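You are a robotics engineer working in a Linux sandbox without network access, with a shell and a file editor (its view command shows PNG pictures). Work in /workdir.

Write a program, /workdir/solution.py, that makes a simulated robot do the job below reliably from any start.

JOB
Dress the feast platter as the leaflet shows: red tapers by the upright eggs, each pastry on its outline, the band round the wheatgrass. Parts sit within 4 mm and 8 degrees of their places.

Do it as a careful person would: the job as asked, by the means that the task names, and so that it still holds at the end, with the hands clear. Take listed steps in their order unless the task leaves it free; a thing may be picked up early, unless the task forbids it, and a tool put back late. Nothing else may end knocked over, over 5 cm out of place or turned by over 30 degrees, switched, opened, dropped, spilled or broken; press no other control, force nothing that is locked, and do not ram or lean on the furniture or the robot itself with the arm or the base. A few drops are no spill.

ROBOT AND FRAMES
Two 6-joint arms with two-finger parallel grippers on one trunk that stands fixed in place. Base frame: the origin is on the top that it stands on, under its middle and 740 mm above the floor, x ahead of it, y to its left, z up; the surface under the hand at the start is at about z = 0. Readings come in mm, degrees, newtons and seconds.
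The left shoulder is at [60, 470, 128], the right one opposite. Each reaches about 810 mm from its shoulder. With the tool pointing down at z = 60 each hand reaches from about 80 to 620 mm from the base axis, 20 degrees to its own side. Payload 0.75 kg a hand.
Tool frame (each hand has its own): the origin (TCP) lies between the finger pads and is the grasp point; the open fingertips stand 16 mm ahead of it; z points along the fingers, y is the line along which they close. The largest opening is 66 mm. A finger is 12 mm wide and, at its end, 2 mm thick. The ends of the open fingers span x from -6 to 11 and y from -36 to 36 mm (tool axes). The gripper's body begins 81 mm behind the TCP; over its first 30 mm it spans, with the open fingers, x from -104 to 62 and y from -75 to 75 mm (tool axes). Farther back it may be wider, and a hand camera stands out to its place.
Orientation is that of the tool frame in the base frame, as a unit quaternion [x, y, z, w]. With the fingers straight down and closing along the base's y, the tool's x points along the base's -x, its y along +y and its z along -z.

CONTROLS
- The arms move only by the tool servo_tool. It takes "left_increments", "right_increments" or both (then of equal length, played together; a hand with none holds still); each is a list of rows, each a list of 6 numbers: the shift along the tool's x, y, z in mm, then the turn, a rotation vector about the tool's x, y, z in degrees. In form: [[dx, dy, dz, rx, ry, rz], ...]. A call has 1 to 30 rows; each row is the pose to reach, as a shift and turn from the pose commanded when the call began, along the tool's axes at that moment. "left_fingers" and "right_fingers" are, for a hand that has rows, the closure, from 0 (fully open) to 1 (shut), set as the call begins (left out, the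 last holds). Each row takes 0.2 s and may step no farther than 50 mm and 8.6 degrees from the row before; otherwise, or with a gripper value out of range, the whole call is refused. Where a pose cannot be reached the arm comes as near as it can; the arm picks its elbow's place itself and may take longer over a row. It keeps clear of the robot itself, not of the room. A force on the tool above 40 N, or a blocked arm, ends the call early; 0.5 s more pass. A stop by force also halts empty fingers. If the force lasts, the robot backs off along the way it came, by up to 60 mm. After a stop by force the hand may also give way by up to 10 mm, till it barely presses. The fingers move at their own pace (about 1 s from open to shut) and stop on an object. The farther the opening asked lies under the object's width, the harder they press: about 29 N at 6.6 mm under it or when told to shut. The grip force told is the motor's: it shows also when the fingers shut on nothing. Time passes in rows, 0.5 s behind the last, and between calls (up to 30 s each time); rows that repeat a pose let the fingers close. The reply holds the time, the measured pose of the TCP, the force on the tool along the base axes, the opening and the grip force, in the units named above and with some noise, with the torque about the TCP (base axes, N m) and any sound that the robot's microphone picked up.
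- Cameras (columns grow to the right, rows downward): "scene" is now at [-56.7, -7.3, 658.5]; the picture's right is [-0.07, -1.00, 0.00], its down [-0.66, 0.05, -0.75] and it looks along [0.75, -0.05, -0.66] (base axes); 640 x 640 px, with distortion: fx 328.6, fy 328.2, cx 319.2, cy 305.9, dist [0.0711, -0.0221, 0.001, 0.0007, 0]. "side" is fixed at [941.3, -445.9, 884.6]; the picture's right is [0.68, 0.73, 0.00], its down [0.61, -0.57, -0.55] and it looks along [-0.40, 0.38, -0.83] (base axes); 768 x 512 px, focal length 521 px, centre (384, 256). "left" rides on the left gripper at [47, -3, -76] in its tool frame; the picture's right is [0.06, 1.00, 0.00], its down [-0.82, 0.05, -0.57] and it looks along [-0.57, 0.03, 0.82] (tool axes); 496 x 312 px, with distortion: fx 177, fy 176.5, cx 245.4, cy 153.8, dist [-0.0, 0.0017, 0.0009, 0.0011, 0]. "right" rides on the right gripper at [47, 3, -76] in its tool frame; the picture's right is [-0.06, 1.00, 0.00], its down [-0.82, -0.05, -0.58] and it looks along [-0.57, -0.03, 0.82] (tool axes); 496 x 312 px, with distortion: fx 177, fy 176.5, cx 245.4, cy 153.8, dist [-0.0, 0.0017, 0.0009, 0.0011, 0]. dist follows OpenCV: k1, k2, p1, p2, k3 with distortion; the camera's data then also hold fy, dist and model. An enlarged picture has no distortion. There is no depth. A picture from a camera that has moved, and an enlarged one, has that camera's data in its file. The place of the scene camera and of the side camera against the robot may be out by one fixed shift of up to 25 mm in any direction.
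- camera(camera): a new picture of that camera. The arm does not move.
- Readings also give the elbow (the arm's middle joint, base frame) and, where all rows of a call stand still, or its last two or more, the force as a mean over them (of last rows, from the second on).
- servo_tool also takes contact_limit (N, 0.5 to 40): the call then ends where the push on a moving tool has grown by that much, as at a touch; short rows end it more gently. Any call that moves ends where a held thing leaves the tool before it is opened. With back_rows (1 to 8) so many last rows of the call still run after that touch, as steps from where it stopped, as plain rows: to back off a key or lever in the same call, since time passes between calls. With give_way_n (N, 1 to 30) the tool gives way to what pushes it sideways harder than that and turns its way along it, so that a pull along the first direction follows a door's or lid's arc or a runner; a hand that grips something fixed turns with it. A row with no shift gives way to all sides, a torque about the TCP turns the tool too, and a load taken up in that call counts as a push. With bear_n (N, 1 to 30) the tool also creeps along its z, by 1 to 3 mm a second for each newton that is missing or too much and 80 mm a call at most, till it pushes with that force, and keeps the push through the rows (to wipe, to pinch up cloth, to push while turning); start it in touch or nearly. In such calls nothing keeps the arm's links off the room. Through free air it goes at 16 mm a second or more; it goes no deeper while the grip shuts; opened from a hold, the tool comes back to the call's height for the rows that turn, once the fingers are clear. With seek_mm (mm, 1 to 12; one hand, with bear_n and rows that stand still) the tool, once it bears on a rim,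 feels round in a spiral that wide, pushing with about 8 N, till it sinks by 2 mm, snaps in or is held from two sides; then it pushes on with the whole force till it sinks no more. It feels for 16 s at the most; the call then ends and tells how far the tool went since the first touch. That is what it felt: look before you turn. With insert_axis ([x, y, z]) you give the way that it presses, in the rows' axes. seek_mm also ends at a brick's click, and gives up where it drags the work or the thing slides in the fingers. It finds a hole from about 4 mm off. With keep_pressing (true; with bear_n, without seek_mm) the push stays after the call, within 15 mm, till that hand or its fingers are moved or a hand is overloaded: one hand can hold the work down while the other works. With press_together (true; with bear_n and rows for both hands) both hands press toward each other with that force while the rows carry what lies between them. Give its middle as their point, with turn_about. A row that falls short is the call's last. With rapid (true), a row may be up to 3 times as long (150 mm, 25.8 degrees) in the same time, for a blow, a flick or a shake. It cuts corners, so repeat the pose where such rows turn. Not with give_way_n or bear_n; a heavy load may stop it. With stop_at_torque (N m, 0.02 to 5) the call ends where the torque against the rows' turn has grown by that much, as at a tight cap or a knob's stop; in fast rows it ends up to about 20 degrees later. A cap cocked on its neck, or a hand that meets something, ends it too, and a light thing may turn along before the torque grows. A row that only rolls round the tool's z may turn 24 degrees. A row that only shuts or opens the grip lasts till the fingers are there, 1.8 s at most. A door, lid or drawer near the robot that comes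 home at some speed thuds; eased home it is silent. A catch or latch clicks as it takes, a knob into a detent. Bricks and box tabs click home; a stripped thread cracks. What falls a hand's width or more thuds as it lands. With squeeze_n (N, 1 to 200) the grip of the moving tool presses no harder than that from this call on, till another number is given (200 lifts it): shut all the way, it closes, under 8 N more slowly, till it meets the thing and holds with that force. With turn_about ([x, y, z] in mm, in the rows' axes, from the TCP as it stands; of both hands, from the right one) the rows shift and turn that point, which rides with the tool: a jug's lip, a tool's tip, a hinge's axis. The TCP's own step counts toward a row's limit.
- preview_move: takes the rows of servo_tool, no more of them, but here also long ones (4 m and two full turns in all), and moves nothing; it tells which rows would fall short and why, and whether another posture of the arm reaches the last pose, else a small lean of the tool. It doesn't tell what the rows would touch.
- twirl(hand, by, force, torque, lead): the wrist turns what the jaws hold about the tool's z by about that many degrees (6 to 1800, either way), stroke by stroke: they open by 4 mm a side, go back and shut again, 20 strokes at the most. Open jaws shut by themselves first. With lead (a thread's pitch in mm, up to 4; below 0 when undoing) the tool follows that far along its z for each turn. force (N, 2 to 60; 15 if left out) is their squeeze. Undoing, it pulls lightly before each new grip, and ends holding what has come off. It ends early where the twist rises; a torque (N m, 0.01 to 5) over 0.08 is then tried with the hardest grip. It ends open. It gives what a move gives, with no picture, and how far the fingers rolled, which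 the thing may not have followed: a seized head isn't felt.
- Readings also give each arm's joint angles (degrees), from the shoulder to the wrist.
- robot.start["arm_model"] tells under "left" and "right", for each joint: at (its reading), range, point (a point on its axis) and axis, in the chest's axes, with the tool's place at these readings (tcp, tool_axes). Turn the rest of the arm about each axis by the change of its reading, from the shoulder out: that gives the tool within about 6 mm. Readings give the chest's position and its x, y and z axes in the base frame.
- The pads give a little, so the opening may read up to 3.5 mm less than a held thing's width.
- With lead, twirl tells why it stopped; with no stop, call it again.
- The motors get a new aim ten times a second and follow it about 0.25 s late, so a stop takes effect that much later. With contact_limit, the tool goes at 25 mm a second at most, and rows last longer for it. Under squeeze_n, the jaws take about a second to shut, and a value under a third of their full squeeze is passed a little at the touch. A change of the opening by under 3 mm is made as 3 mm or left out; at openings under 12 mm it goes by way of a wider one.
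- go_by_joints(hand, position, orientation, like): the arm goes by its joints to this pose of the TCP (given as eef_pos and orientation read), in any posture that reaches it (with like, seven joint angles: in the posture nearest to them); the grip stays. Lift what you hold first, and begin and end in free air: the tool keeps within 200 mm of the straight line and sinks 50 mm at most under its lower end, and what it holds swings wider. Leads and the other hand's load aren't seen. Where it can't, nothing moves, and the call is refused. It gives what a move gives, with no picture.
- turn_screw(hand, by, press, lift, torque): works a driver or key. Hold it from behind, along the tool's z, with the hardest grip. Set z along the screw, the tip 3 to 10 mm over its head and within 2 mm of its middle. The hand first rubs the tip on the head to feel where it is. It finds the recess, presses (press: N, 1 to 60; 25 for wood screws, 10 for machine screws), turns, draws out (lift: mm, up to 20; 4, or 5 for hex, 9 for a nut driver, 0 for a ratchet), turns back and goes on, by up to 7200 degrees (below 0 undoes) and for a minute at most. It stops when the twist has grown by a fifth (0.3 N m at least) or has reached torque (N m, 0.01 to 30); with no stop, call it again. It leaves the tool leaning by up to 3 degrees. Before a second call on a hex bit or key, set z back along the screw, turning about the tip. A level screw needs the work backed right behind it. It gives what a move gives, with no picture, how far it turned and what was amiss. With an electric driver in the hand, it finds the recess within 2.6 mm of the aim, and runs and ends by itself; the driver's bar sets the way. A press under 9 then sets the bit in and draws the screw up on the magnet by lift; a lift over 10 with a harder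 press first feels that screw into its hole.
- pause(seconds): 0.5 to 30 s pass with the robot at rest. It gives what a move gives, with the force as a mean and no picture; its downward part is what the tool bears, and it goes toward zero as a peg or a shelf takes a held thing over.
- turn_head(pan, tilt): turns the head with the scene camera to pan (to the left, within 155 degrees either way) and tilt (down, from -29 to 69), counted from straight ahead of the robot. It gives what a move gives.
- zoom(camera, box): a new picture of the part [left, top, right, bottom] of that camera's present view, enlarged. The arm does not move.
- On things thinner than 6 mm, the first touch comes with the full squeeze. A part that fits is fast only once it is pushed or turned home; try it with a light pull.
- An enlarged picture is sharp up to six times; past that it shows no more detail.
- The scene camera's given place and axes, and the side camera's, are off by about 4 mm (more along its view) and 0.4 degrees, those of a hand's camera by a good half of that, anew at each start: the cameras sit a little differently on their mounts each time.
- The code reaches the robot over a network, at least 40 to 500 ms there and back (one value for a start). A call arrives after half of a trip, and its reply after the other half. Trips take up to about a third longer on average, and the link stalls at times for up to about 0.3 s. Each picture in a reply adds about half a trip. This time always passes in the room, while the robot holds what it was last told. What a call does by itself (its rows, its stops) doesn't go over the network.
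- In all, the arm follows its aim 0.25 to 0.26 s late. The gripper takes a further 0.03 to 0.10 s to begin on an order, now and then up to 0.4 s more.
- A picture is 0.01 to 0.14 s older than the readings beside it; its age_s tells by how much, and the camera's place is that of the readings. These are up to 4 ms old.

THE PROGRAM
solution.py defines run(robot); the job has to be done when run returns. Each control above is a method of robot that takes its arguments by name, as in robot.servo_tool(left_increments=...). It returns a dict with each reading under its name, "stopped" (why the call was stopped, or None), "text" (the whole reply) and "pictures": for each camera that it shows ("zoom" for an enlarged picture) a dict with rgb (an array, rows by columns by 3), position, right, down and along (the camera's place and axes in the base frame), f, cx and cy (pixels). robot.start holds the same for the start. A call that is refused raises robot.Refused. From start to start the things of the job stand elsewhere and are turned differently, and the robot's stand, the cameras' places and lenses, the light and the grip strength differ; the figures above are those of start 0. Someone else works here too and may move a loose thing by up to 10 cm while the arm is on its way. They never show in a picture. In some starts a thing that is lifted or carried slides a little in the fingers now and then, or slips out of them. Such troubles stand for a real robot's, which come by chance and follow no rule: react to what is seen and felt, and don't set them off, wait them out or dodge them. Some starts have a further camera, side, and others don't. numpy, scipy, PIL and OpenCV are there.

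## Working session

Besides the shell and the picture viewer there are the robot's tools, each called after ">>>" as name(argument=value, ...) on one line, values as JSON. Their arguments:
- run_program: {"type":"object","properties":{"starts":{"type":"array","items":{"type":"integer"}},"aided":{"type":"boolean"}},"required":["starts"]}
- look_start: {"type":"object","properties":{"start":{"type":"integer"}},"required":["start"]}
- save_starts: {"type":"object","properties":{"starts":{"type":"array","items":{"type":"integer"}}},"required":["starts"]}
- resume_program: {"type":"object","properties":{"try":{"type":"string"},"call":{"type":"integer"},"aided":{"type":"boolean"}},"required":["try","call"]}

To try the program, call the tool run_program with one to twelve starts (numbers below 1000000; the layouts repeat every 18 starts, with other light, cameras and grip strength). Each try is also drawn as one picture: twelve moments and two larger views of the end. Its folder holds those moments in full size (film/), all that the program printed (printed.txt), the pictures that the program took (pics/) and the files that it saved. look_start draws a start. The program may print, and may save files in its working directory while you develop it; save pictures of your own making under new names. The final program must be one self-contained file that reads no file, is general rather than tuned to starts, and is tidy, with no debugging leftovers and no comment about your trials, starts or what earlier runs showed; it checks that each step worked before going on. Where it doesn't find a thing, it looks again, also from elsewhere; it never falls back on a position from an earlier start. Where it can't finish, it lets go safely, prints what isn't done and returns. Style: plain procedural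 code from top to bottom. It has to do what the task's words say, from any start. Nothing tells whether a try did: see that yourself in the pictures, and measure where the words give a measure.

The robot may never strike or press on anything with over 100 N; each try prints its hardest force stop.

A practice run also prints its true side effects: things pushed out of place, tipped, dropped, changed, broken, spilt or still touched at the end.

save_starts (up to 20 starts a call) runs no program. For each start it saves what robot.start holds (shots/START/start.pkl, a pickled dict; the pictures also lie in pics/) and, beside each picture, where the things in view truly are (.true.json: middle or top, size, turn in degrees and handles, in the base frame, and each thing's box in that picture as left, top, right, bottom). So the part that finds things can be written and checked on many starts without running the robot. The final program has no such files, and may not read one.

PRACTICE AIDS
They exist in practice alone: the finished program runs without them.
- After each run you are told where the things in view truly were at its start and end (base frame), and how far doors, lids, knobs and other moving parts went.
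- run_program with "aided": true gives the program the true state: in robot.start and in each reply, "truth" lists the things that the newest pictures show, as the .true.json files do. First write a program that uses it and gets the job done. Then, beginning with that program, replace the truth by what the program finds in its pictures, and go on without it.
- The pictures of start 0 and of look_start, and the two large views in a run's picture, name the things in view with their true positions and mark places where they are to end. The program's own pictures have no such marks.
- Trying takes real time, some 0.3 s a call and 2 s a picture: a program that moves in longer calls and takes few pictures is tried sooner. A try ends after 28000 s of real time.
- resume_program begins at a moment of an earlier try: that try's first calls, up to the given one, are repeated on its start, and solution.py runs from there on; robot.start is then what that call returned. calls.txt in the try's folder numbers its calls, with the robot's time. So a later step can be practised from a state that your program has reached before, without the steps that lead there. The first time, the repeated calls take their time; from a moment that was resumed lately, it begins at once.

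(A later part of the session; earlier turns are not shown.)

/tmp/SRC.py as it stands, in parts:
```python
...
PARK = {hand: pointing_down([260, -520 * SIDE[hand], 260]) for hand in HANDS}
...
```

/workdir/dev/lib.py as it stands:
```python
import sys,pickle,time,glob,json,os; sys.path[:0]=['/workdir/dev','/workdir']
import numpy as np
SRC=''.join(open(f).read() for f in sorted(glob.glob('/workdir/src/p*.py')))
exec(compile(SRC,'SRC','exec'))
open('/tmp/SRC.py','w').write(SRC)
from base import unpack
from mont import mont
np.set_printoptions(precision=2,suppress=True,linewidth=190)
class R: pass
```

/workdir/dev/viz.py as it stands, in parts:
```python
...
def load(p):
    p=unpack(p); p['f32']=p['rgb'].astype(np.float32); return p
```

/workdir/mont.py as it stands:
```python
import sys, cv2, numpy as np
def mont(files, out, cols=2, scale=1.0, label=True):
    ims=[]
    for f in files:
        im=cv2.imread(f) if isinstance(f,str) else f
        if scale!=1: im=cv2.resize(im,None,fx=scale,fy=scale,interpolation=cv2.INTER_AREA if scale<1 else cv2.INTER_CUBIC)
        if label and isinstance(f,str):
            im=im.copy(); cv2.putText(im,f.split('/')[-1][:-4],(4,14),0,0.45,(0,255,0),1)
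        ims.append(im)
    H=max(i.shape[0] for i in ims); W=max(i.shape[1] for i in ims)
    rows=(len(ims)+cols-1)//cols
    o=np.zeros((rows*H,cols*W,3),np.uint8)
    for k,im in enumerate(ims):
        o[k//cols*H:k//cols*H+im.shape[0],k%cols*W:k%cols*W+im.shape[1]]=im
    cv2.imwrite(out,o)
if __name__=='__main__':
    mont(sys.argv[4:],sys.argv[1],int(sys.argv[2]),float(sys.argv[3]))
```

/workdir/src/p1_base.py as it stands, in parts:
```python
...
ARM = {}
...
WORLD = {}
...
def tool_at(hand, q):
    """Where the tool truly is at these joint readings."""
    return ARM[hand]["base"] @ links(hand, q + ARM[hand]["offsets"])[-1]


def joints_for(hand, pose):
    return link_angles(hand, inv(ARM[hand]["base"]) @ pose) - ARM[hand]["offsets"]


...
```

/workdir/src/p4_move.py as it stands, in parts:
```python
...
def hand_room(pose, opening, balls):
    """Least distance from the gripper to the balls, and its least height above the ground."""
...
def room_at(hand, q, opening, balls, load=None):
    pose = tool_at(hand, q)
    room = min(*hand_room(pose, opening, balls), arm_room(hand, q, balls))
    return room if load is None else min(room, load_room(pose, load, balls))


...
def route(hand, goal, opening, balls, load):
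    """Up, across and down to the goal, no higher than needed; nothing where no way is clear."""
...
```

>>> run_program(starts=[3,5,6,7,8,9,11,13,15,17], aided=true)

```text
start 3: the program ran to its end; ended at 213 s after 97 calls; force stops 0; side effects: none; picture: runs/009_start3/film.png
truly, at the start (base frame, mm): copper feast platter middle [522.0, -41.0, 13.0], turned 90.0 degrees; wheatgrass pot middle [545.0, -390.0, 59.0], turned 134.0 degrees; red band middle [536.0, -304.0, 19.0], turned 90.0 degrees; red taper middle [405.0, -433.0, 55.0], turned 90.0 degrees; red taper middle [406.0, -283.0, 55.0], turned 90.0 degrees; red taper middle [458.0, -358.0, 55.0], turned 90.0 degrees; yellow taper middle [405.0, -358.0, 55.0], turned 90.0 degrees; yellow taper middle [458.0, -433.0, 55.0], turned 90.0 degrees; yellow taper middle [459.0, -283.0, 55.0], turned 90.0 degrees; feast egg middle [686.0, -414.0, 27.0], turned -1.0 degrees; feast egg middle [620.0, -360.0, 39.0], turned 90.0 degrees; feast egg middle [621.0, -282.0, 39.0], turned 90.0 degrees; saffron pakhlava middle [406.0, 176.0, 24.0], turned -29.0 degrees; saffron pakhlava middle [386.0, 283.0, 24.0], turned 178.0 degrees; saffron pakhlava middle [389.0, 358.0, 24.0], turned 178.0 degrees; saffron pakhlava middle [502.0, 185.0, 24.0], turned 92.0 degrees
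truly, at the end (base frame, mm): copper feast platter middle [522.0, -41.0, 13.0], turned 90.0 degrees; wheatgrass pot middle [545.0, -390.0, 59.0], turned 134.0 degrees; red band middle [536.0, -304.0, 19.0], turned 90.0 degrees; red taper middle [405.0, -433.0, 55.0], turned 90.0 degrees; red taper middle [406.0, -283.0, 55.0], turned 90.0 degrees; red taper middle [458.0, -358.0, 55.0], turned 90.0 degrees; yellow taper middle [405.0, -358.0, 55.0], turned 90.0 degrees; yellow taper middle [458.0, -433.0, 55.0], turned 90.0 degrees; yellow taper middle [459.0, -283.0, 55.0], turned 90.0 degrees; feast egg middle [686.0, -414.0, 27.0], turned -1.0 degrees; feast egg middle [620.0, -360.0, 39.0], turned 90.0 degrees; feast egg middle [621.0, -282.0, 39.0], turned 90.0 degrees; saffron pakhlava middle [406.0, 176.0, 24.0], turned -29.0 degrees; saffron pakhlava middle [386.0, 283.0, 24.0], turned 178.0 degrees; saffron pakhlava middle [389.0, 358.0, 24.0], turned 178.0 degrees; saffron pakhlava middle [502.0, 185.0, 24.0], turned 92.0 degrees

start 5: the program ran to its end; ended at 208 s after 99 calls; force stops 0; side effects: none; picture: runs/009_start5/film.png
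truly, at the start (base frame, mm): copper feast platter middle [501.0, -34.0, 13.0], turned 90.0 degrees; wheatgrass pot middle [500.0, -441.0, 59.0], turned 25.0 degrees; red band middle [530.0, -309.0, 19.0], turned -33.0 degrees; red taper middle [385.0, -435.0, 55.0], turned 90.0 degrees; red taper middle [385.0, -285.0, 55.0], turned 90.0 degrees; red taper middle [438.0, -360.0, 55.0], turned 90.0 degrees; yellow taper middle [385.0, -360.0, 55.0], turned 90.0 degrees; yellow taper middle [438.0, -435.0, 55.0], turned 90.0 degrees; yellow taper middle [438.0, -285.0, 55.0], turned 90.0 degrees; feast egg middle [600.0, -438.0, 39.0], turned 90.0 degrees; feast egg middle [712.0, -367.0, 19.0], turned 94.0 degrees; feast egg middle [642.0, -259.0, 37.0], turned 127.0 degrees; saffron pakhlava middle [400.0, 205.0, 24.0], turned 180.0 degrees; saffron pakhlava middle [400.0, 280.0, 24.0], turned 180.0 degrees; saffron pakhlava middle [491.0, 356.0, 24.0], turned -104.0 degrees; saffron pakhlava middle [494.0, 180.0, 24.0], turned -163.0 degrees
truly, at the end (base frame, mm): copper feast platter middle [501.0, -34.0, 13.0], turned 90.0 degrees; wheatgrass pot middle [532.0, -418.0, 59.0], turned 25.0 degrees; red band middle [530.0, -309.0, 19.0], turned -33.0 degrees; red taper middle [385.0, -435.0, 55.0], turned 90.0 degrees; red taper middle [385.0, -285.0, 55.0], turned 90.0 degrees; red taper middle [438.0, -360.0, 55.0], turned 90.0 degrees; yellow taper middle [385.0, -360.0, 55.0], turned 90.0 degrees; yellow taper middle [438.0, -435.0, 55.0], turned 90.0 degrees; yellow taper middle [438.0, -285.0, 55.0], turned 90.0 degrees; feast egg middle [600.0, -438.0, 40.0], turned 90.0 degrees; feast egg middle [712.0, -367.0, 19.0], turned 94.0 degrees; feast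 egg middle [642.0, -259.0, 37.0], turned 127.0 degrees; saffron pakhlava middle [400.0, 205.0, 24.0], turned 180.0 degrees; saffron pakhlava middle [400.0, 280.0, 24.0], turned 180.0 degrees; saffron pakhlava middle [491.0, 356.0, 24.0], turned -104.0 degrees; saffron pakhlava middle [494.0, 180.0, 24.0], turned -163.0 degrees

start 6: the program ran to its end; ended at 214 s after 96 calls; force stops 0; side effects: none; picture: runs/009_start6/film.png
truly, at the start (base frame, mm): copper feast platter middle [520.0, -40.0, 13.0], turned 90.0 degrees; wheatgrass pot middle [505.0, -374.0, 59.0], turned -168.0 degrees; red band middle [528.0, -272.0, 19.0], turned 20.0 degrees; red taper middle [385.0, -435.0, 55.0], turned 90.0 degrees; red taper middle [385.0, -285.0, 55.0], turned 90.0 degrees; red taper middle [438.0, -360.0, 55.0], turned 90.0 degrees; yellow taper middle [385.0, -360.0, 55.0], turned 90.0 degrees; yellow taper middle [438.0, -435.0, 55.0], turned 90.0 degrees; yellow taper middle [438.0, -285.0, 55.0], turned 90.0 degrees; feast egg middle [696.0, -427.0, 27.0], turned 162.0 degrees; feast egg middle [600.0, -360.0, 39.0], turned 90.0 degrees; feast egg middle [693.0, -326.0, 27.0], turned 56.0 degrees; saffron pakhlava middle [406.0, 174.0, 24.0], turned -29.0 degrees; saffron pakhlava middle [400.0, 280.0, 24.0], turned -180.0 degrees; saffron pakhlava middle [400.0, 355.0, 24.0], turned -180.0 degrees; saffron pakhlava middle [556.0, 178.0, 24.0], turned -150.0 degrees
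truly, at the end (base frame, mm): copper feast platter middle [520.0, -40.0, 13.0], turned 90.0 degrees; wheatgrass pot middle [505.0, -374.0, 59.0], turned -168.0 degrees; red band middle [528.0, -272.0, 19.0], turned 20.0 degrees; red taper middle [385.0, -435.0, 55.0], turned 90.0 degrees; red taper middle [385.0, -285.0, 55.0], turned 90.0 degrees; red taper middle [438.0, -360.0, 55.0], turned 90.0 degrees; yellow taper middle [385.0, -360.0, 55.0], turned 90.0 degrees; yellow taper middle [438.0, -435.0, 55.0], turned 90.0 degrees; yellow taper middle [438.0, -285.0, 55.0], turned 90.0 degrees; feast egg middle [696.0, -427.0, 27.0], turned 162.0 degrees; feast egg middle [600.0, -360.0, 39.0], turned 90.0 degrees; feast egg middle [693.0, -326.0, 27.0], turned 56.0 degrees; saffron pakhlava middle [406.0, 174.0, 24.0], turned -29.0 degrees; saffron pakhlava middle [400.0, 280.0, 24.0], turned -180.0 degrees; saffron pakhlava middle [400.0, 355.0, 24.0], turned -180.0 degrees; saffron pakhlava middle [556.0, 178.0, 24.0], turned -150.0 degrees

start 7: the program ran to its end; ended at 201 s after 96 calls; force stops 0; side effects: none; picture: runs/009_start7/film.png
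truly, at the start (base frame, mm): copper feast platter middle [475.0, 15.0, 13.0], turned 93.0 degrees; wheatgrass pot middle [465.0, -365.0, 59.0], turned 90.0 degrees; red band middle [451.0, -227.0, 19.0], turned -61.0 degrees; red taper middle [335.0, -385.0, 55.0], turned 90.0 degrees; red taper middle [335.0, -235.0, 55.0], turned 90.0 degrees; red taper middle [388.0, -310.0, 55.0], turned 90.0 degrees; yellow taper middle [335.0, -310.0, 55.0], turned 90.0 degrees; yellow taper middle [388.0, -385.0, 55.0], turned 90.0 degrees; yellow taper middle [388.0, -235.0, 55.0], turned 90.0 degrees; feast egg middle [636.0, -354.0, 27.0], turned -178.0 degrees; feast egg middle [550.0, -310.0, 40.0], turned 90.0 degrees; feast egg middle [645.0, -211.0, 19.0], turned 53.0 degrees; saffron pakhlava middle [341.0, 243.0, 24.0], turned -7.0 degrees; saffron pakhlava middle [405.0, 323.0, 24.0], turned 162.0 degrees; saffron pakhlava middle [367.0, 413.0, 24.0], turned -70.0 degrees; saffron pakhlava middle [447.0, 255.0, 24.0], turned 180.0 degrees
truly, at the end (base frame, mm): copper feast platter middle [475.0, 15.0, 13.0], turned 93.0 degrees; wheatgrass pot middle [465.0, -365.0, 59.0], turned 90.0 degrees; red band middle [451.0, -227.0, 19.0], turned -61.0 degrees; red taper middle [335.0, -385.0, 55.0], turned 90.0 degrees; red taper middle [335.0, -235.0, 55.0], turned 90.0 degrees; red taper middle [388.0, -310.0, 55.0], turned 90.0 degrees; yellow taper middle [335.0, -310.0, 55.0], turned 90.0 degrees; yellow taper middle [388.0, -385.0, 55.0], turned 90.0 degrees; yellow taper middle [388.0, -235.0, 55.0], turned 90.0 degrees; feast egg middle [636.0, -354.0, 27.0], turned -178.0 degrees; feast egg middle [550.0, -310.0, 40.0], turned 90.0 degrees; feast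 egg middle [645.0, -211.0, 19.0], turned 53.0 degrees; saffron pakhlava middle [341.0, 243.0, 24.0], turned -7.0 degrees; saffron pakhlava middle [405.0, 323.0, 24.0], turned 162.0 degrees; saffron pakhlava middle [367.0, 413.0, 24.0], turned -70.0 degrees; saffron pakhlava middle [447.0, 255.0, 24.0], turned 180.0 degrees

start 8: the program ran to its end; ended at 210 s after 98 calls; force stops 0; side effects: none; picture: runs/009_start8/film.png
truly, at the start (base frame, mm): copper feast platter middle [520.0, -40.0, 13.0], turned 90.0 degrees; wheatgrass pot middle [494.0, -447.0, 59.0], turned 72.0 degrees; red band middle [529.0, -293.0, 19.0], turned 126.0 degrees; red taper middle [385.0, -435.0, 55.0], turned 90.0 degrees; red taper middle [385.0, -285.0, 55.0], turned 90.0 degrees; red taper middle [438.0, -360.0, 55.0], turned 90.0 degrees; yellow taper middle [385.0, -360.0, 55.0], turned 90.0 degrees; yellow taper middle [438.0, -435.0, 55.0], turned 90.0 degrees; yellow taper middle [438.0, -285.0, 55.0], turned 90.0 degrees; feast egg middle [564.0, -413.0, 37.0], turned 82.0 degrees; feast egg middle [664.0, -386.0, 27.0], turned -27.0 degrees; feast egg middle [668.0, -253.0, 27.0], turned -116.0 degrees; saffron pakhlava middle [385.0, 194.0, 24.0], turned 116.0 degrees; saffron pakhlava middle [401.0, 285.0, 24.0], turned -25.0 degrees; saffron pakhlava middle [389.0, 365.0, 24.0], turned 180.0 degrees; saffron pakhlava middle [473.0, 198.0, 24.0], turned 75.0 degrees
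truly, at the end (base frame, mm): copper feast platter middle [520.0, -40.0, 13.0], turned 90.0 degrees; wheatgrass pot middle [472.0, -330.0, 37.0], turned 1.0 degrees; red band middle [529.0, -293.0, 19.0], turned 126.0 degrees; red taper middle [385.0, -435.0, 55.0], turned 90.0 degrees; red taper middle [385.0, -285.0, 55.0], turned 90.0 degrees; red taper middle [438.0, -360.0, 55.0], turned 90.0 degrees; yellow taper middle [385.0, -360.0, 55.0], turned 90.0 degrees; yellow taper middle [438.0, -435.0, 55.0], turned 90.0 degrees; yellow taper middle [438.0, -285.0, 55.0], turned 90.0 degrees; feast egg middle [564.0, -413.0, 37.0], turned 82.0 degrees; feast egg middle [664.0, -386.0, 27.0], turned -27.0 degrees; feast egg middle [668.0, -253.0, 27.0], turned -116.0 degrees; saffron pakhlava middle [385.0, 194.0, 24.0], turned 116.0 degrees; saffron pakhlava middle [401.0, 285.0, 24.0], turned -25.0 degrees; saffron pakhlava middle [389.0, 365.0, 24.0], turned 180.0 degrees; saffron pakhlava middle [473.0, 198.0, 24.0], turned 75.0 degrees

start 9: the program ran to its end; ended at 205 s after 100 calls; force stops 0; side effects: none; picture: runs/009_start9/film.png
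truly, at the start (base frame, mm): copper feast platter middle [508.0, -43.0, 13.0], turned 90.0 degrees; wheatgrass pot middle [507.0, -386.0, 59.0], turned 4.0 degrees; red band middle [545.0, -270.0, 19.0], turned -74.0 degrees; red taper middle [385.0, -435.0, 55.0], turned 90.0 degrees; red taper middle [385.0, -285.0, 55.0], turned 90.0 degrees; red taper middle [438.0, -360.0, 55.0], turned 90.0 degrees; yellow taper middle [385.0, -360.0, 55.0], turned 90.0 degrees; yellow taper middle [438.0, -435.0, 55.0], turned 90.0 degrees; yellow taper middle [438.0, -285.0, 55.0], turned 90.0 degrees; feast egg middle [600.0, -438.0, 39.0], turned 90.0 degrees; feast egg middle [680.0, -391.0, 27.0], turned -179.0 degrees; feast egg middle [706.0, -313.0, 19.0], turned -130.0 degrees; saffron pakhlava middle [414.0, 217.0, 24.0], turned 169.0 degrees; saffron pakhlava middle [400.0, 280.0, 24.0], turned 180.0 degrees; saffron pakhlava middle [653.0, 178.0, 21.0], turned 84.0 degrees; saffron pakhlava middle [497.0, 205.0, 24.0], turned 180.0 degrees
truly, at the end (base frame, mm): copper feast platter middle [508.0, -43.0, 13.0], turned 90.0 degrees; wheatgrass pot middle [507.0, -386.0, 59.0], turned 4.0 degrees; red band middle [545.0, -270.0, 19.0], turned -74.0 degrees; red taper middle [385.0, -435.0, 55.0], turned 90.0 degrees; red taper middle [385.0, -285.0, 55.0], turned 90.0 degrees; red taper middle [438.0, -360.0, 55.0], turned 90.0 degrees; yellow taper middle [385.0, -360.0, 55.0], turned 90.0 degrees; yellow taper middle [438.0, -435.0, 55.0], turned 90.0 degrees; yellow taper middle [438.0, -285.0, 55.0], turned 90.0 degrees; feast egg middle [600.0, -438.0, 39.0], turned 90.0 degrees; feast egg middle [680.0, -391.0, 27.0], turned -179.0 degrees; feast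 egg middle [706.0, -313.0, 19.0], turned -130.0 degrees; saffron pakhlava middle [414.0, 217.0, 24.0], turned 169.0 degrees; saffron pakhlava middle [400.0, 280.0, 24.0], turned 180.0 degrees; saffron pakhlava middle [653.0, 178.0, 21.0], turned 84.0 degrees; saffron pakhlava middle [497.0, 205.0, 24.0], turned 180.0 degrees

start 11: the program ran to its end; ended at 202 s after 96 calls; force stops 0; side effects: none; picture: runs/009_start11/film.png
truly, at the start (base frame, mm): copper feast platter middle [530.0, 14.0, 13.0], turned -89.0 degrees; wheatgrass pot middle [677.0, -384.0, 49.0], turned 172.0 degrees; red band middle [497.0, -215.0, 19.0], turned -32.0 degrees; red taper middle [385.0, -385.0, 55.0], turned 90.0 degrees; red taper middle [385.0, -235.0, 55.0], turned 90.0 degrees; red taper middle [438.0, -310.0, 55.0], turned 90.0 degrees; yellow taper middle [385.0, -310.0, 55.0], turned 90.0 degrees; yellow taper middle [438.0, -385.0, 55.0], turned 90.0 degrees; yellow taper middle [438.0, -235.0, 55.0], turned 90.0 degrees; feast egg middle [600.0, -388.0, 40.0], turned 90.0 degrees; feast egg middle [684.0, -307.0, 19.0], turned -70.0 degrees; feast egg middle [712.0, -219.0, 19.0], turned 50.0 degrees; saffron pakhlava middle [400.0, 255.0, 24.0], turned 180.0 degrees; saffron pakhlava middle [400.0, 330.0, 24.0], turned 180.0 degrees; saffron pakhlava middle [400.0, 405.0, 24.0], turned 180.0 degrees; saffron pakhlava middle [505.0, 281.0, 24.0], turned 88.0 degrees
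truly, at the end (base frame, mm): copper feast platter middle [530.0, 14.0, 13.0], turned -89.0 degrees; wheatgrass pot middle [677.0, -384.0, 49.0], turned 172.0 degrees; red band middle [497.0, -215.0, 19.0], turned -32.0 degrees; red taper middle [385.0, -385.0, 55.0], turned 90.0 degrees; red taper middle [385.0, -235.0, 55.0], turned 90.0 degrees; red taper middle [438.0, -310.0, 55.0], turned 90.0 degrees; yellow taper middle [385.0, -310.0, 55.0], turned 90.0 degrees; yellow taper middle [438.0, -385.0, 55.0], turned 90.0 degrees; yellow taper middle [438.0, -235.0, 55.0], turned 90.0 degrees; feast egg middle [600.0, -388.0, 40.0], turned 90.0 degrees; feast egg middle [684.0, -307.0, 19.0], turned -70.0 degrees; feast egg middle [712.0, -219.0, 19.0], turned 50.0 degrees; saffron pakhlava middle [400.0, 255.0, 24.0], turned 180.0 degrees; saffron pakhlava middle [400.0, 330.0, 24.0], turned 180.0 degrees; saffron pakhlava middle [400.0, 405.0, 24.0], turned 180.0 degrees; saffron pakhlava middle [505.0, 281.0, 24.0], turned 88.0 degrees

start 13: the program ran to its end; ended at 206 s after 98 calls; force stops 0; side effects: none; picture: runs/009_start13/film.png
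truly, at the start (base frame, mm): copper feast platter middle [546.0, -31.0, 13.0], turned 89.0 degrees; wheatgrass pot middle [490.0, -446.0, 59.0], turned 9.0 degrees; red band middle [515.0, -305.0, 19.0], turned 90.0 degrees; red taper middle [385.0, -435.0, 55.0], turned 90.0 degrees; red taper middle [385.0, -285.0, 55.0], turned 90.0 degrees; red taper middle [438.0, -360.0, 55.0], turned 90.0 degrees; yellow taper middle [385.0, -360.0, 55.0], turned 90.0 degrees; yellow taper middle [438.0, -435.0, 55.0], turned 90.0 degrees; yellow taper middle [438.0, -285.0, 55.0], turned 90.0 degrees; feast egg middle [682.0, -421.0, 27.0], turned -99.0 degrees; feast egg middle [692.0, -345.0, 27.0], turned 4.0 degrees; feast egg middle [667.0, -260.0, 27.0], turned -49.0 degrees; saffron pakhlava middle [387.0, 201.0, 24.0], turned -179.0 degrees; saffron pakhlava middle [386.0, 276.0, 24.0], turned -179.0 degrees; saffron pakhlava middle [385.0, 351.0, 24.0], turned -179.0 degrees; saffron pakhlava middle [487.0, 237.0, 24.0], turned -96.0 degrees
truly, at the end (base frame, mm): copper feast platter middle [546.0, -31.0, 13.0], turned 89.0 degrees; wheatgrass pot middle [490.0, -446.0, 59.0], turned 9.0 degrees; red band middle [515.0, -305.0, 19.0], turned 90.0 degrees; red taper middle [385.0, -435.0, 55.0], turned 90.0 degrees; red taper middle [385.0, -285.0, 55.0], turned 90.0 degrees; red taper middle [438.0, -360.0, 55.0], turned 90.0 degrees; yellow taper middle [385.0, -360.0, 55.0], turned 90.0 degrees; yellow taper middle [438.0, -435.0, 55.0], turned 90.0 degrees; yellow taper middle [438.0, -285.0, 55.0], turned 90.0 degrees; feast egg middle [682.0, -421.0, 27.0], turned -99.0 degrees; feast egg middle [692.0, -345.0, 27.0], turned 4.0 degrees; feast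 egg middle [667.0, -260.0, 27.0], turned -49.0 degrees; saffron pakhlava middle [387.0, 201.0, 24.0], turned -179.0 degrees; saffron pakhlava middle [386.0, 276.0, 24.0], turned -179.0 degrees; saffron pakhlava middle [385.0, 351.0, 24.0], turned -179.0 degrees; saffron pakhlava middle [487.0, 237.0, 24.0], turned -96.0 degrees

start 15: the program ran to its end; ended at 213 s after 100 calls; force stops 0; side effects: none; picture: runs/009_start15/film.png
truly, at the start (base frame, mm): copper feast platter middle [504.0, -37.0, 13.0], turned 91.0 degrees; wheatgrass pot middle [512.0, -385.0, 59.0], turned 118.0 degrees; red band middle [497.0, -266.0, 19.0], turned 115.0 degrees; red taper middle [385.0, -435.0, 55.0], turned 90.0 degrees; red taper middle [385.0, -285.0, 55.0], turned 90.0 degrees; red taper middle [438.0, -360.0, 55.0], turned 90.0 degrees; yellow taper middle [385.0, -360.0, 55.0], turned 90.0 degrees; yellow taper middle [438.0, -435.0, 55.0], turned 90.0 degrees; yellow taper middle [438.0, -285.0, 55.0], turned 90.0 degrees; feast egg middle [689.0, -391.0, 27.0], turned -164.0 degrees; feast egg middle [600.0, -360.0, 39.0], turned 90.0 degrees; feast egg middle [666.0, -299.0, 27.0], turned 68.0 degrees; saffron pakhlava middle [517.0, 192.0, 24.0], turned -167.0 degrees; saffron pakhlava middle [400.0, 280.0, 24.0], turned 180.0 degrees; saffron pakhlava middle [400.0, 355.0, 24.0], turned 180.0 degrees; saffron pakhlava middle [694.0, 188.0, 14.0], turned 78.0 degrees
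truly, at the end (base frame, mm): copper feast platter middle [504.0, -37.0, 13.0], turned 91.0 degrees; wheatgrass pot middle [512.0, -385.0, 59.0], turned 118.0 degrees; red band middle [497.0, -266.0, 19.0], turned 115.0 degrees; red taper middle [385.0, -435.0, 55.0], turned 90.0 degrees; red taper middle [385.0, -285.0, 55.0], turned 90.0 degrees; red taper middle [438.0, -360.0, 55.0], turned 90.0 degrees; yellow taper middle [385.0, -360.0, 55.0], turned 90.0 degrees; yellow taper middle [438.0, -435.0, 55.0], turned 90.0 degrees; yellow taper middle [438.0, -285.0, 55.0], turned 90.0 degrees; feast egg middle [689.0, -391.0, 27.0], turned -164.0 degrees; feast egg middle [600.0, -360.0, 39.0], turned 90.0 degrees; feast egg middle [666.0, -299.0, 27.0], turned 68.0 degrees; saffron pakhlava middle [517.0, 192.0, 24.0], turned -167.0 degrees; saffron pakhlava middle [400.0, 280.0, 24.0], turned 180.0 degrees; saffron pakhlava middle [400.0, 355.0, 24.0], turned 180.0 degrees; saffron pakhlava middle [694.0, 188.0, 14.0], turned 78.0 degrees

start 17: the program ran to its end; ended at 234 s after 102 calls; force stops 0; side effects: none; picture: runs/009_start17/film.png
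truly, at the start (base frame, mm): copper feast platter middle [525.0, -43.0, 13.0], turned 93.0 degrees; wheatgrass pot middle [515.0, -415.0, 59.0], turned 90.0 degrees; red band middle [515.0, -305.0, 19.0], turned 90.0 degrees; red taper middle [385.0, -435.0, 55.0], turned 90.0 degrees; red taper middle [385.0, -285.0, 55.0], turned 90.0 degrees; red taper middle [438.0, -360.0, 55.0], turned 90.0 degrees; yellow taper middle [385.0, -360.0, 55.0], turned 90.0 degrees; yellow taper middle [438.0, -435.0, 55.0], turned 90.0 degrees; yellow taper middle [438.0, -285.0, 55.0], turned 90.0 degrees; feast egg middle [697.0, -434.0, 27.0], turned 110.0 degrees; feast egg middle [680.0, -356.0, 27.0], turned -62.0 degrees; feast egg middle [667.0, -268.0, 27.0], turned -16.0 degrees; saffron pakhlava middle [417.0, 192.0, 24.0], turned -96.0 degrees; saffron pakhlava middle [400.0, 280.0, 24.0], turned 180.0 degrees; saffron pakhlava middle [581.0, 364.0, 24.0], turned 153.0 degrees; saffron pakhlava middle [497.0, 205.0, 24.0], turned 180.0 degrees
truly, at the end (base frame, mm): copper feast platter middle [525.0, -43.0, 13.0], turned 93.0 degrees; wheatgrass pot middle [515.0, -415.0, 59.0], turned 90.0 degrees; red band middle [515.0, -305.0, 19.0], turned 90.0 degrees; red taper middle [385.0, -435.0, 55.0], turned 90.0 degrees; red taper middle [385.0, -285.0, 55.0], turned 90.0 degrees; red taper middle [438.0, -360.0, 55.0], turned 90.0 degrees; yellow taper middle [385.0, -360.0, 55.0], turned 90.0 degrees; yellow taper middle [438.0, -435.0, 55.0], turned 90.0 degrees; yellow taper middle [438.0, -285.0, 55.0], turned 90.0 degrees; feast egg middle [697.0, -434.0, 27.0], turned 110.0 degrees; feast egg middle [680.0, -356.0, 27.0], turned -62.0 degrees; feast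 egg middle [667.0, -268.0, 27.0], turned -16.0 degrees; saffron pakhlava middle [417.0, 192.0, 24.0], turned -96.0 degrees; saffron pakhlava middle [400.0, 280.0, 24.0], turned 180.0 degrees; saffron pakhlava middle [581.0, 364.0, 24.0], turned 153.0 degrees; saffron pakhlava middle [497.0, 205.0, 24.0], turned 180.0 degrees
```

```bash
cd /workdir
cat > /tmp/a.py <<'E'
exec(open('/workdir/dev/lib.py').read())
d=pickle.load(open('/workdir/runs/009_start8/data.pkl','rb'))
mont([cv2.imdecode(v['png'],1)[...,::-1] for n,c,v in d['hand'][:6]],'pics/a.png',3)
E
python3 /tmp/a.py; ls runs/009_start8/film
```

```text
00_0s.png
01_14s.png
02_34s.png
03_48s.png
04_62s.png
05_83s.png
06_97s.png
07_118s.png
08_136s.png
09_153s.png
10_185s.png
11_210s.png
```

View /workdir/runs/009_start8/film.png

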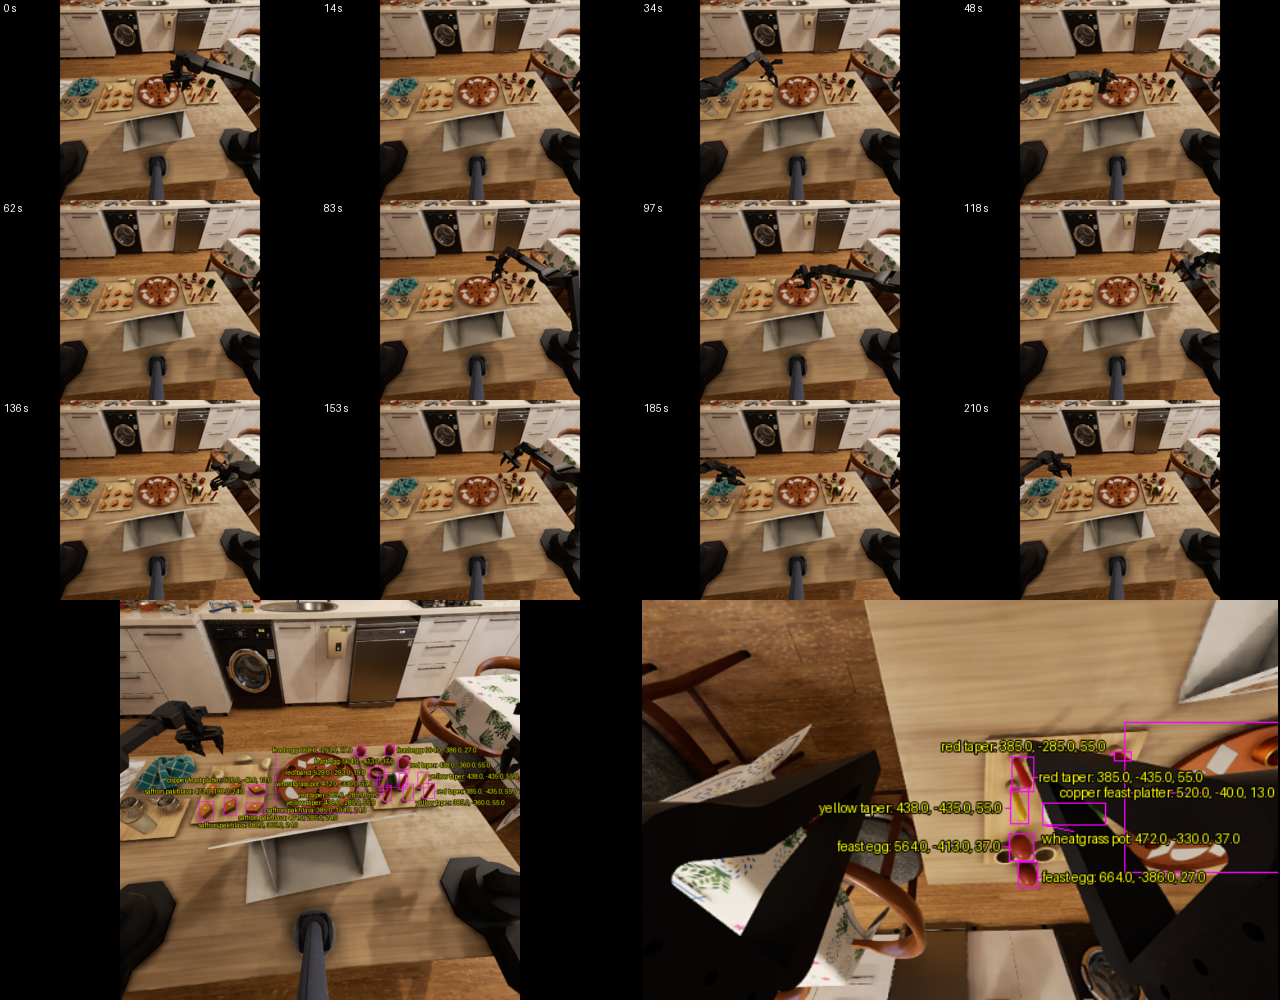

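View /workdir/pics/a.png

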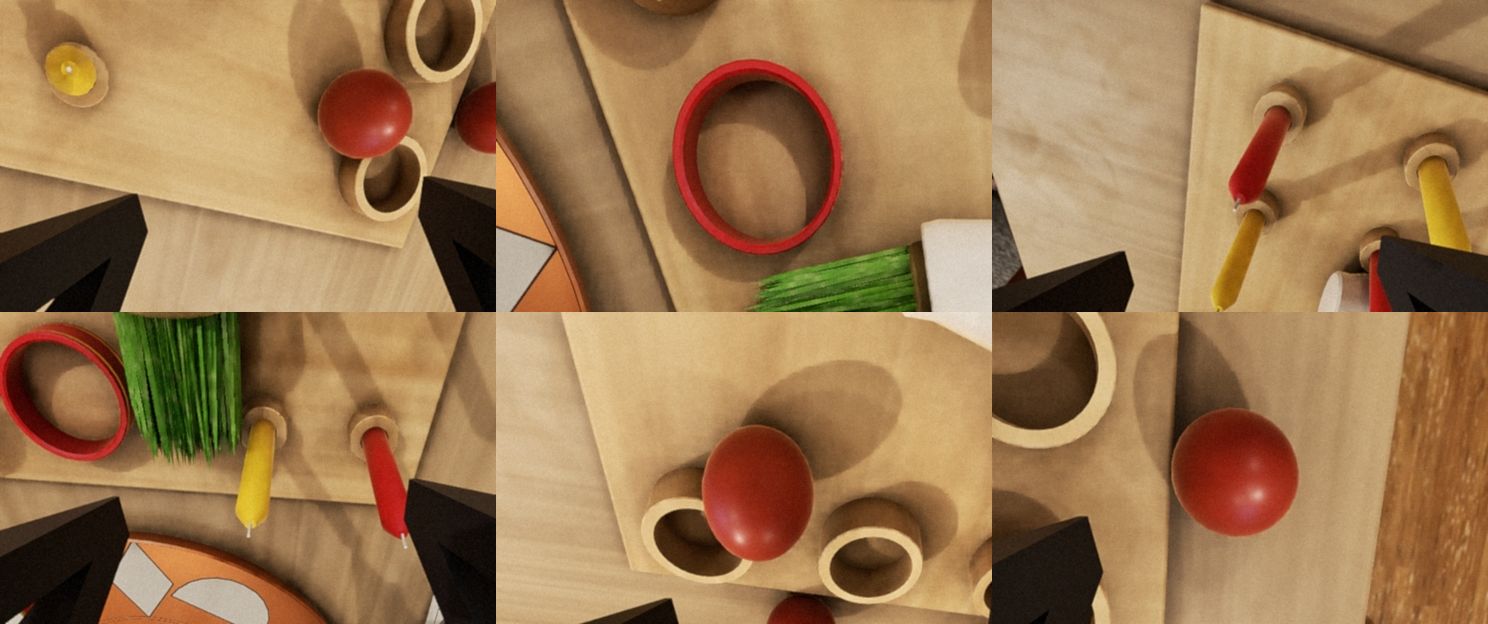

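```bash
cd /workdir && grep -n "" runs/009_start8/calls.txt | sed -n '55,72p' | cut -c1-60 | tr '\n' ';' ; ls runs/009_start8/pics | grep png | sed -n '26,40p' | tr '\n' ' '; cat > /tmp/a.py <<'E'
exec(open('/workdir/dev/lib.py').read())
d=pickle.load(open('/workdir/runs/009_start8/data.pkl','rb')); ARM.update(d['ARM']); WORLD.update(d['WORLD']); h='right'
pot=np.array([[494+d['off'][0],-447+d['off'][1],z,25] for z in (35,60,85)])
Q=[s[0] for s in d['sight',h]]; print(len(Q))
goals=[tool_at(h,q) for q in Q]+[PARK[h]]; ARM[h]['q']=joints_for(h,PARK[h])
for g in goals:
    p=route(h,g,66,np.zeros((0,4)),None); print(g[:3,3],min(room_at(h,q,66,pot) for q in p),min(hand_room(tool_at(h,q),66,pot)[1] for q in p)); ARM[h]['q']=p[-1]
print([e for e in d['err'][:2]], d['hand'][0][2]['tool'][:3,3])
fs=sorted(glob.glob('runs/009_start8/film/*.png'))
mont([cv2.imread(f)[200:420,300:640] for f in fs[5:9]],'pics/a.png',2,2.0)
E
python3 /tmp/a.py
```

```text
55:55 97.0 s zoom;56:56 100.5 s servo_tool;57:57 100.7 s zoom;58:58 104.3 s servo_tool;59:59 104.5 s zoom;60:60 111.6 s servo_tool;61:61 113.3 s servo_tool;62:62 113.5 s zoom;63:63 117.7 s servo_tool;64:64 117.9 s zoom;65:65 125.0 s servo_tool;66:66 128.9 s servo_tool;67:67 129.2 s zoom;68:68 136.0 s servo_tool;69:69 136.2 s zoom;70:70 140.5 s servo_tool;71:71 140.7 s zoom;72:72 145.0 s servo_tool;038_zoom.png 041_zoom.png 043_zoom.png 046_zoom.png 050_zoom.png 053_zoom.png 055_zoom.png 058_zoom.png 061_zoom.png 063_zoom.png 066_zoom.png 069_zoom.png 071_zoom.png 074_zoom.png 078_zoom.png 9
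[ 536.85 -294.45  263.91] 25.0 236.5177755155301
[ 404.32 -179.79  197.54] 25.0 162.56521397960879
[ 566.8  -157.81  177.17] 25.0 138.16496709118564
[ 436.69 -137.5   165.51] 25.0 125.95927294103365
[ 432.29 -262.83  165.41] 25.0 127.2245687180093
[ 359.17 -178.31  165.26] 25.0 127.7431486125082
[433.26 -12.7  168.21] 25.0 128.39373691479167
[491.11 -26.96 173.82] 25.0 135.94092938770243
[ 491.97 -333.07  201.54] 25.0 147.7827287980531
[ 260. -520.  260.] 25.0 171.02217647315473
[('right', array([-1.13, -1.75, -2.71])), ('right', array([-0.79, -0.37, -2.1 ]))] [ 468.37 -456.01  151.09]
```

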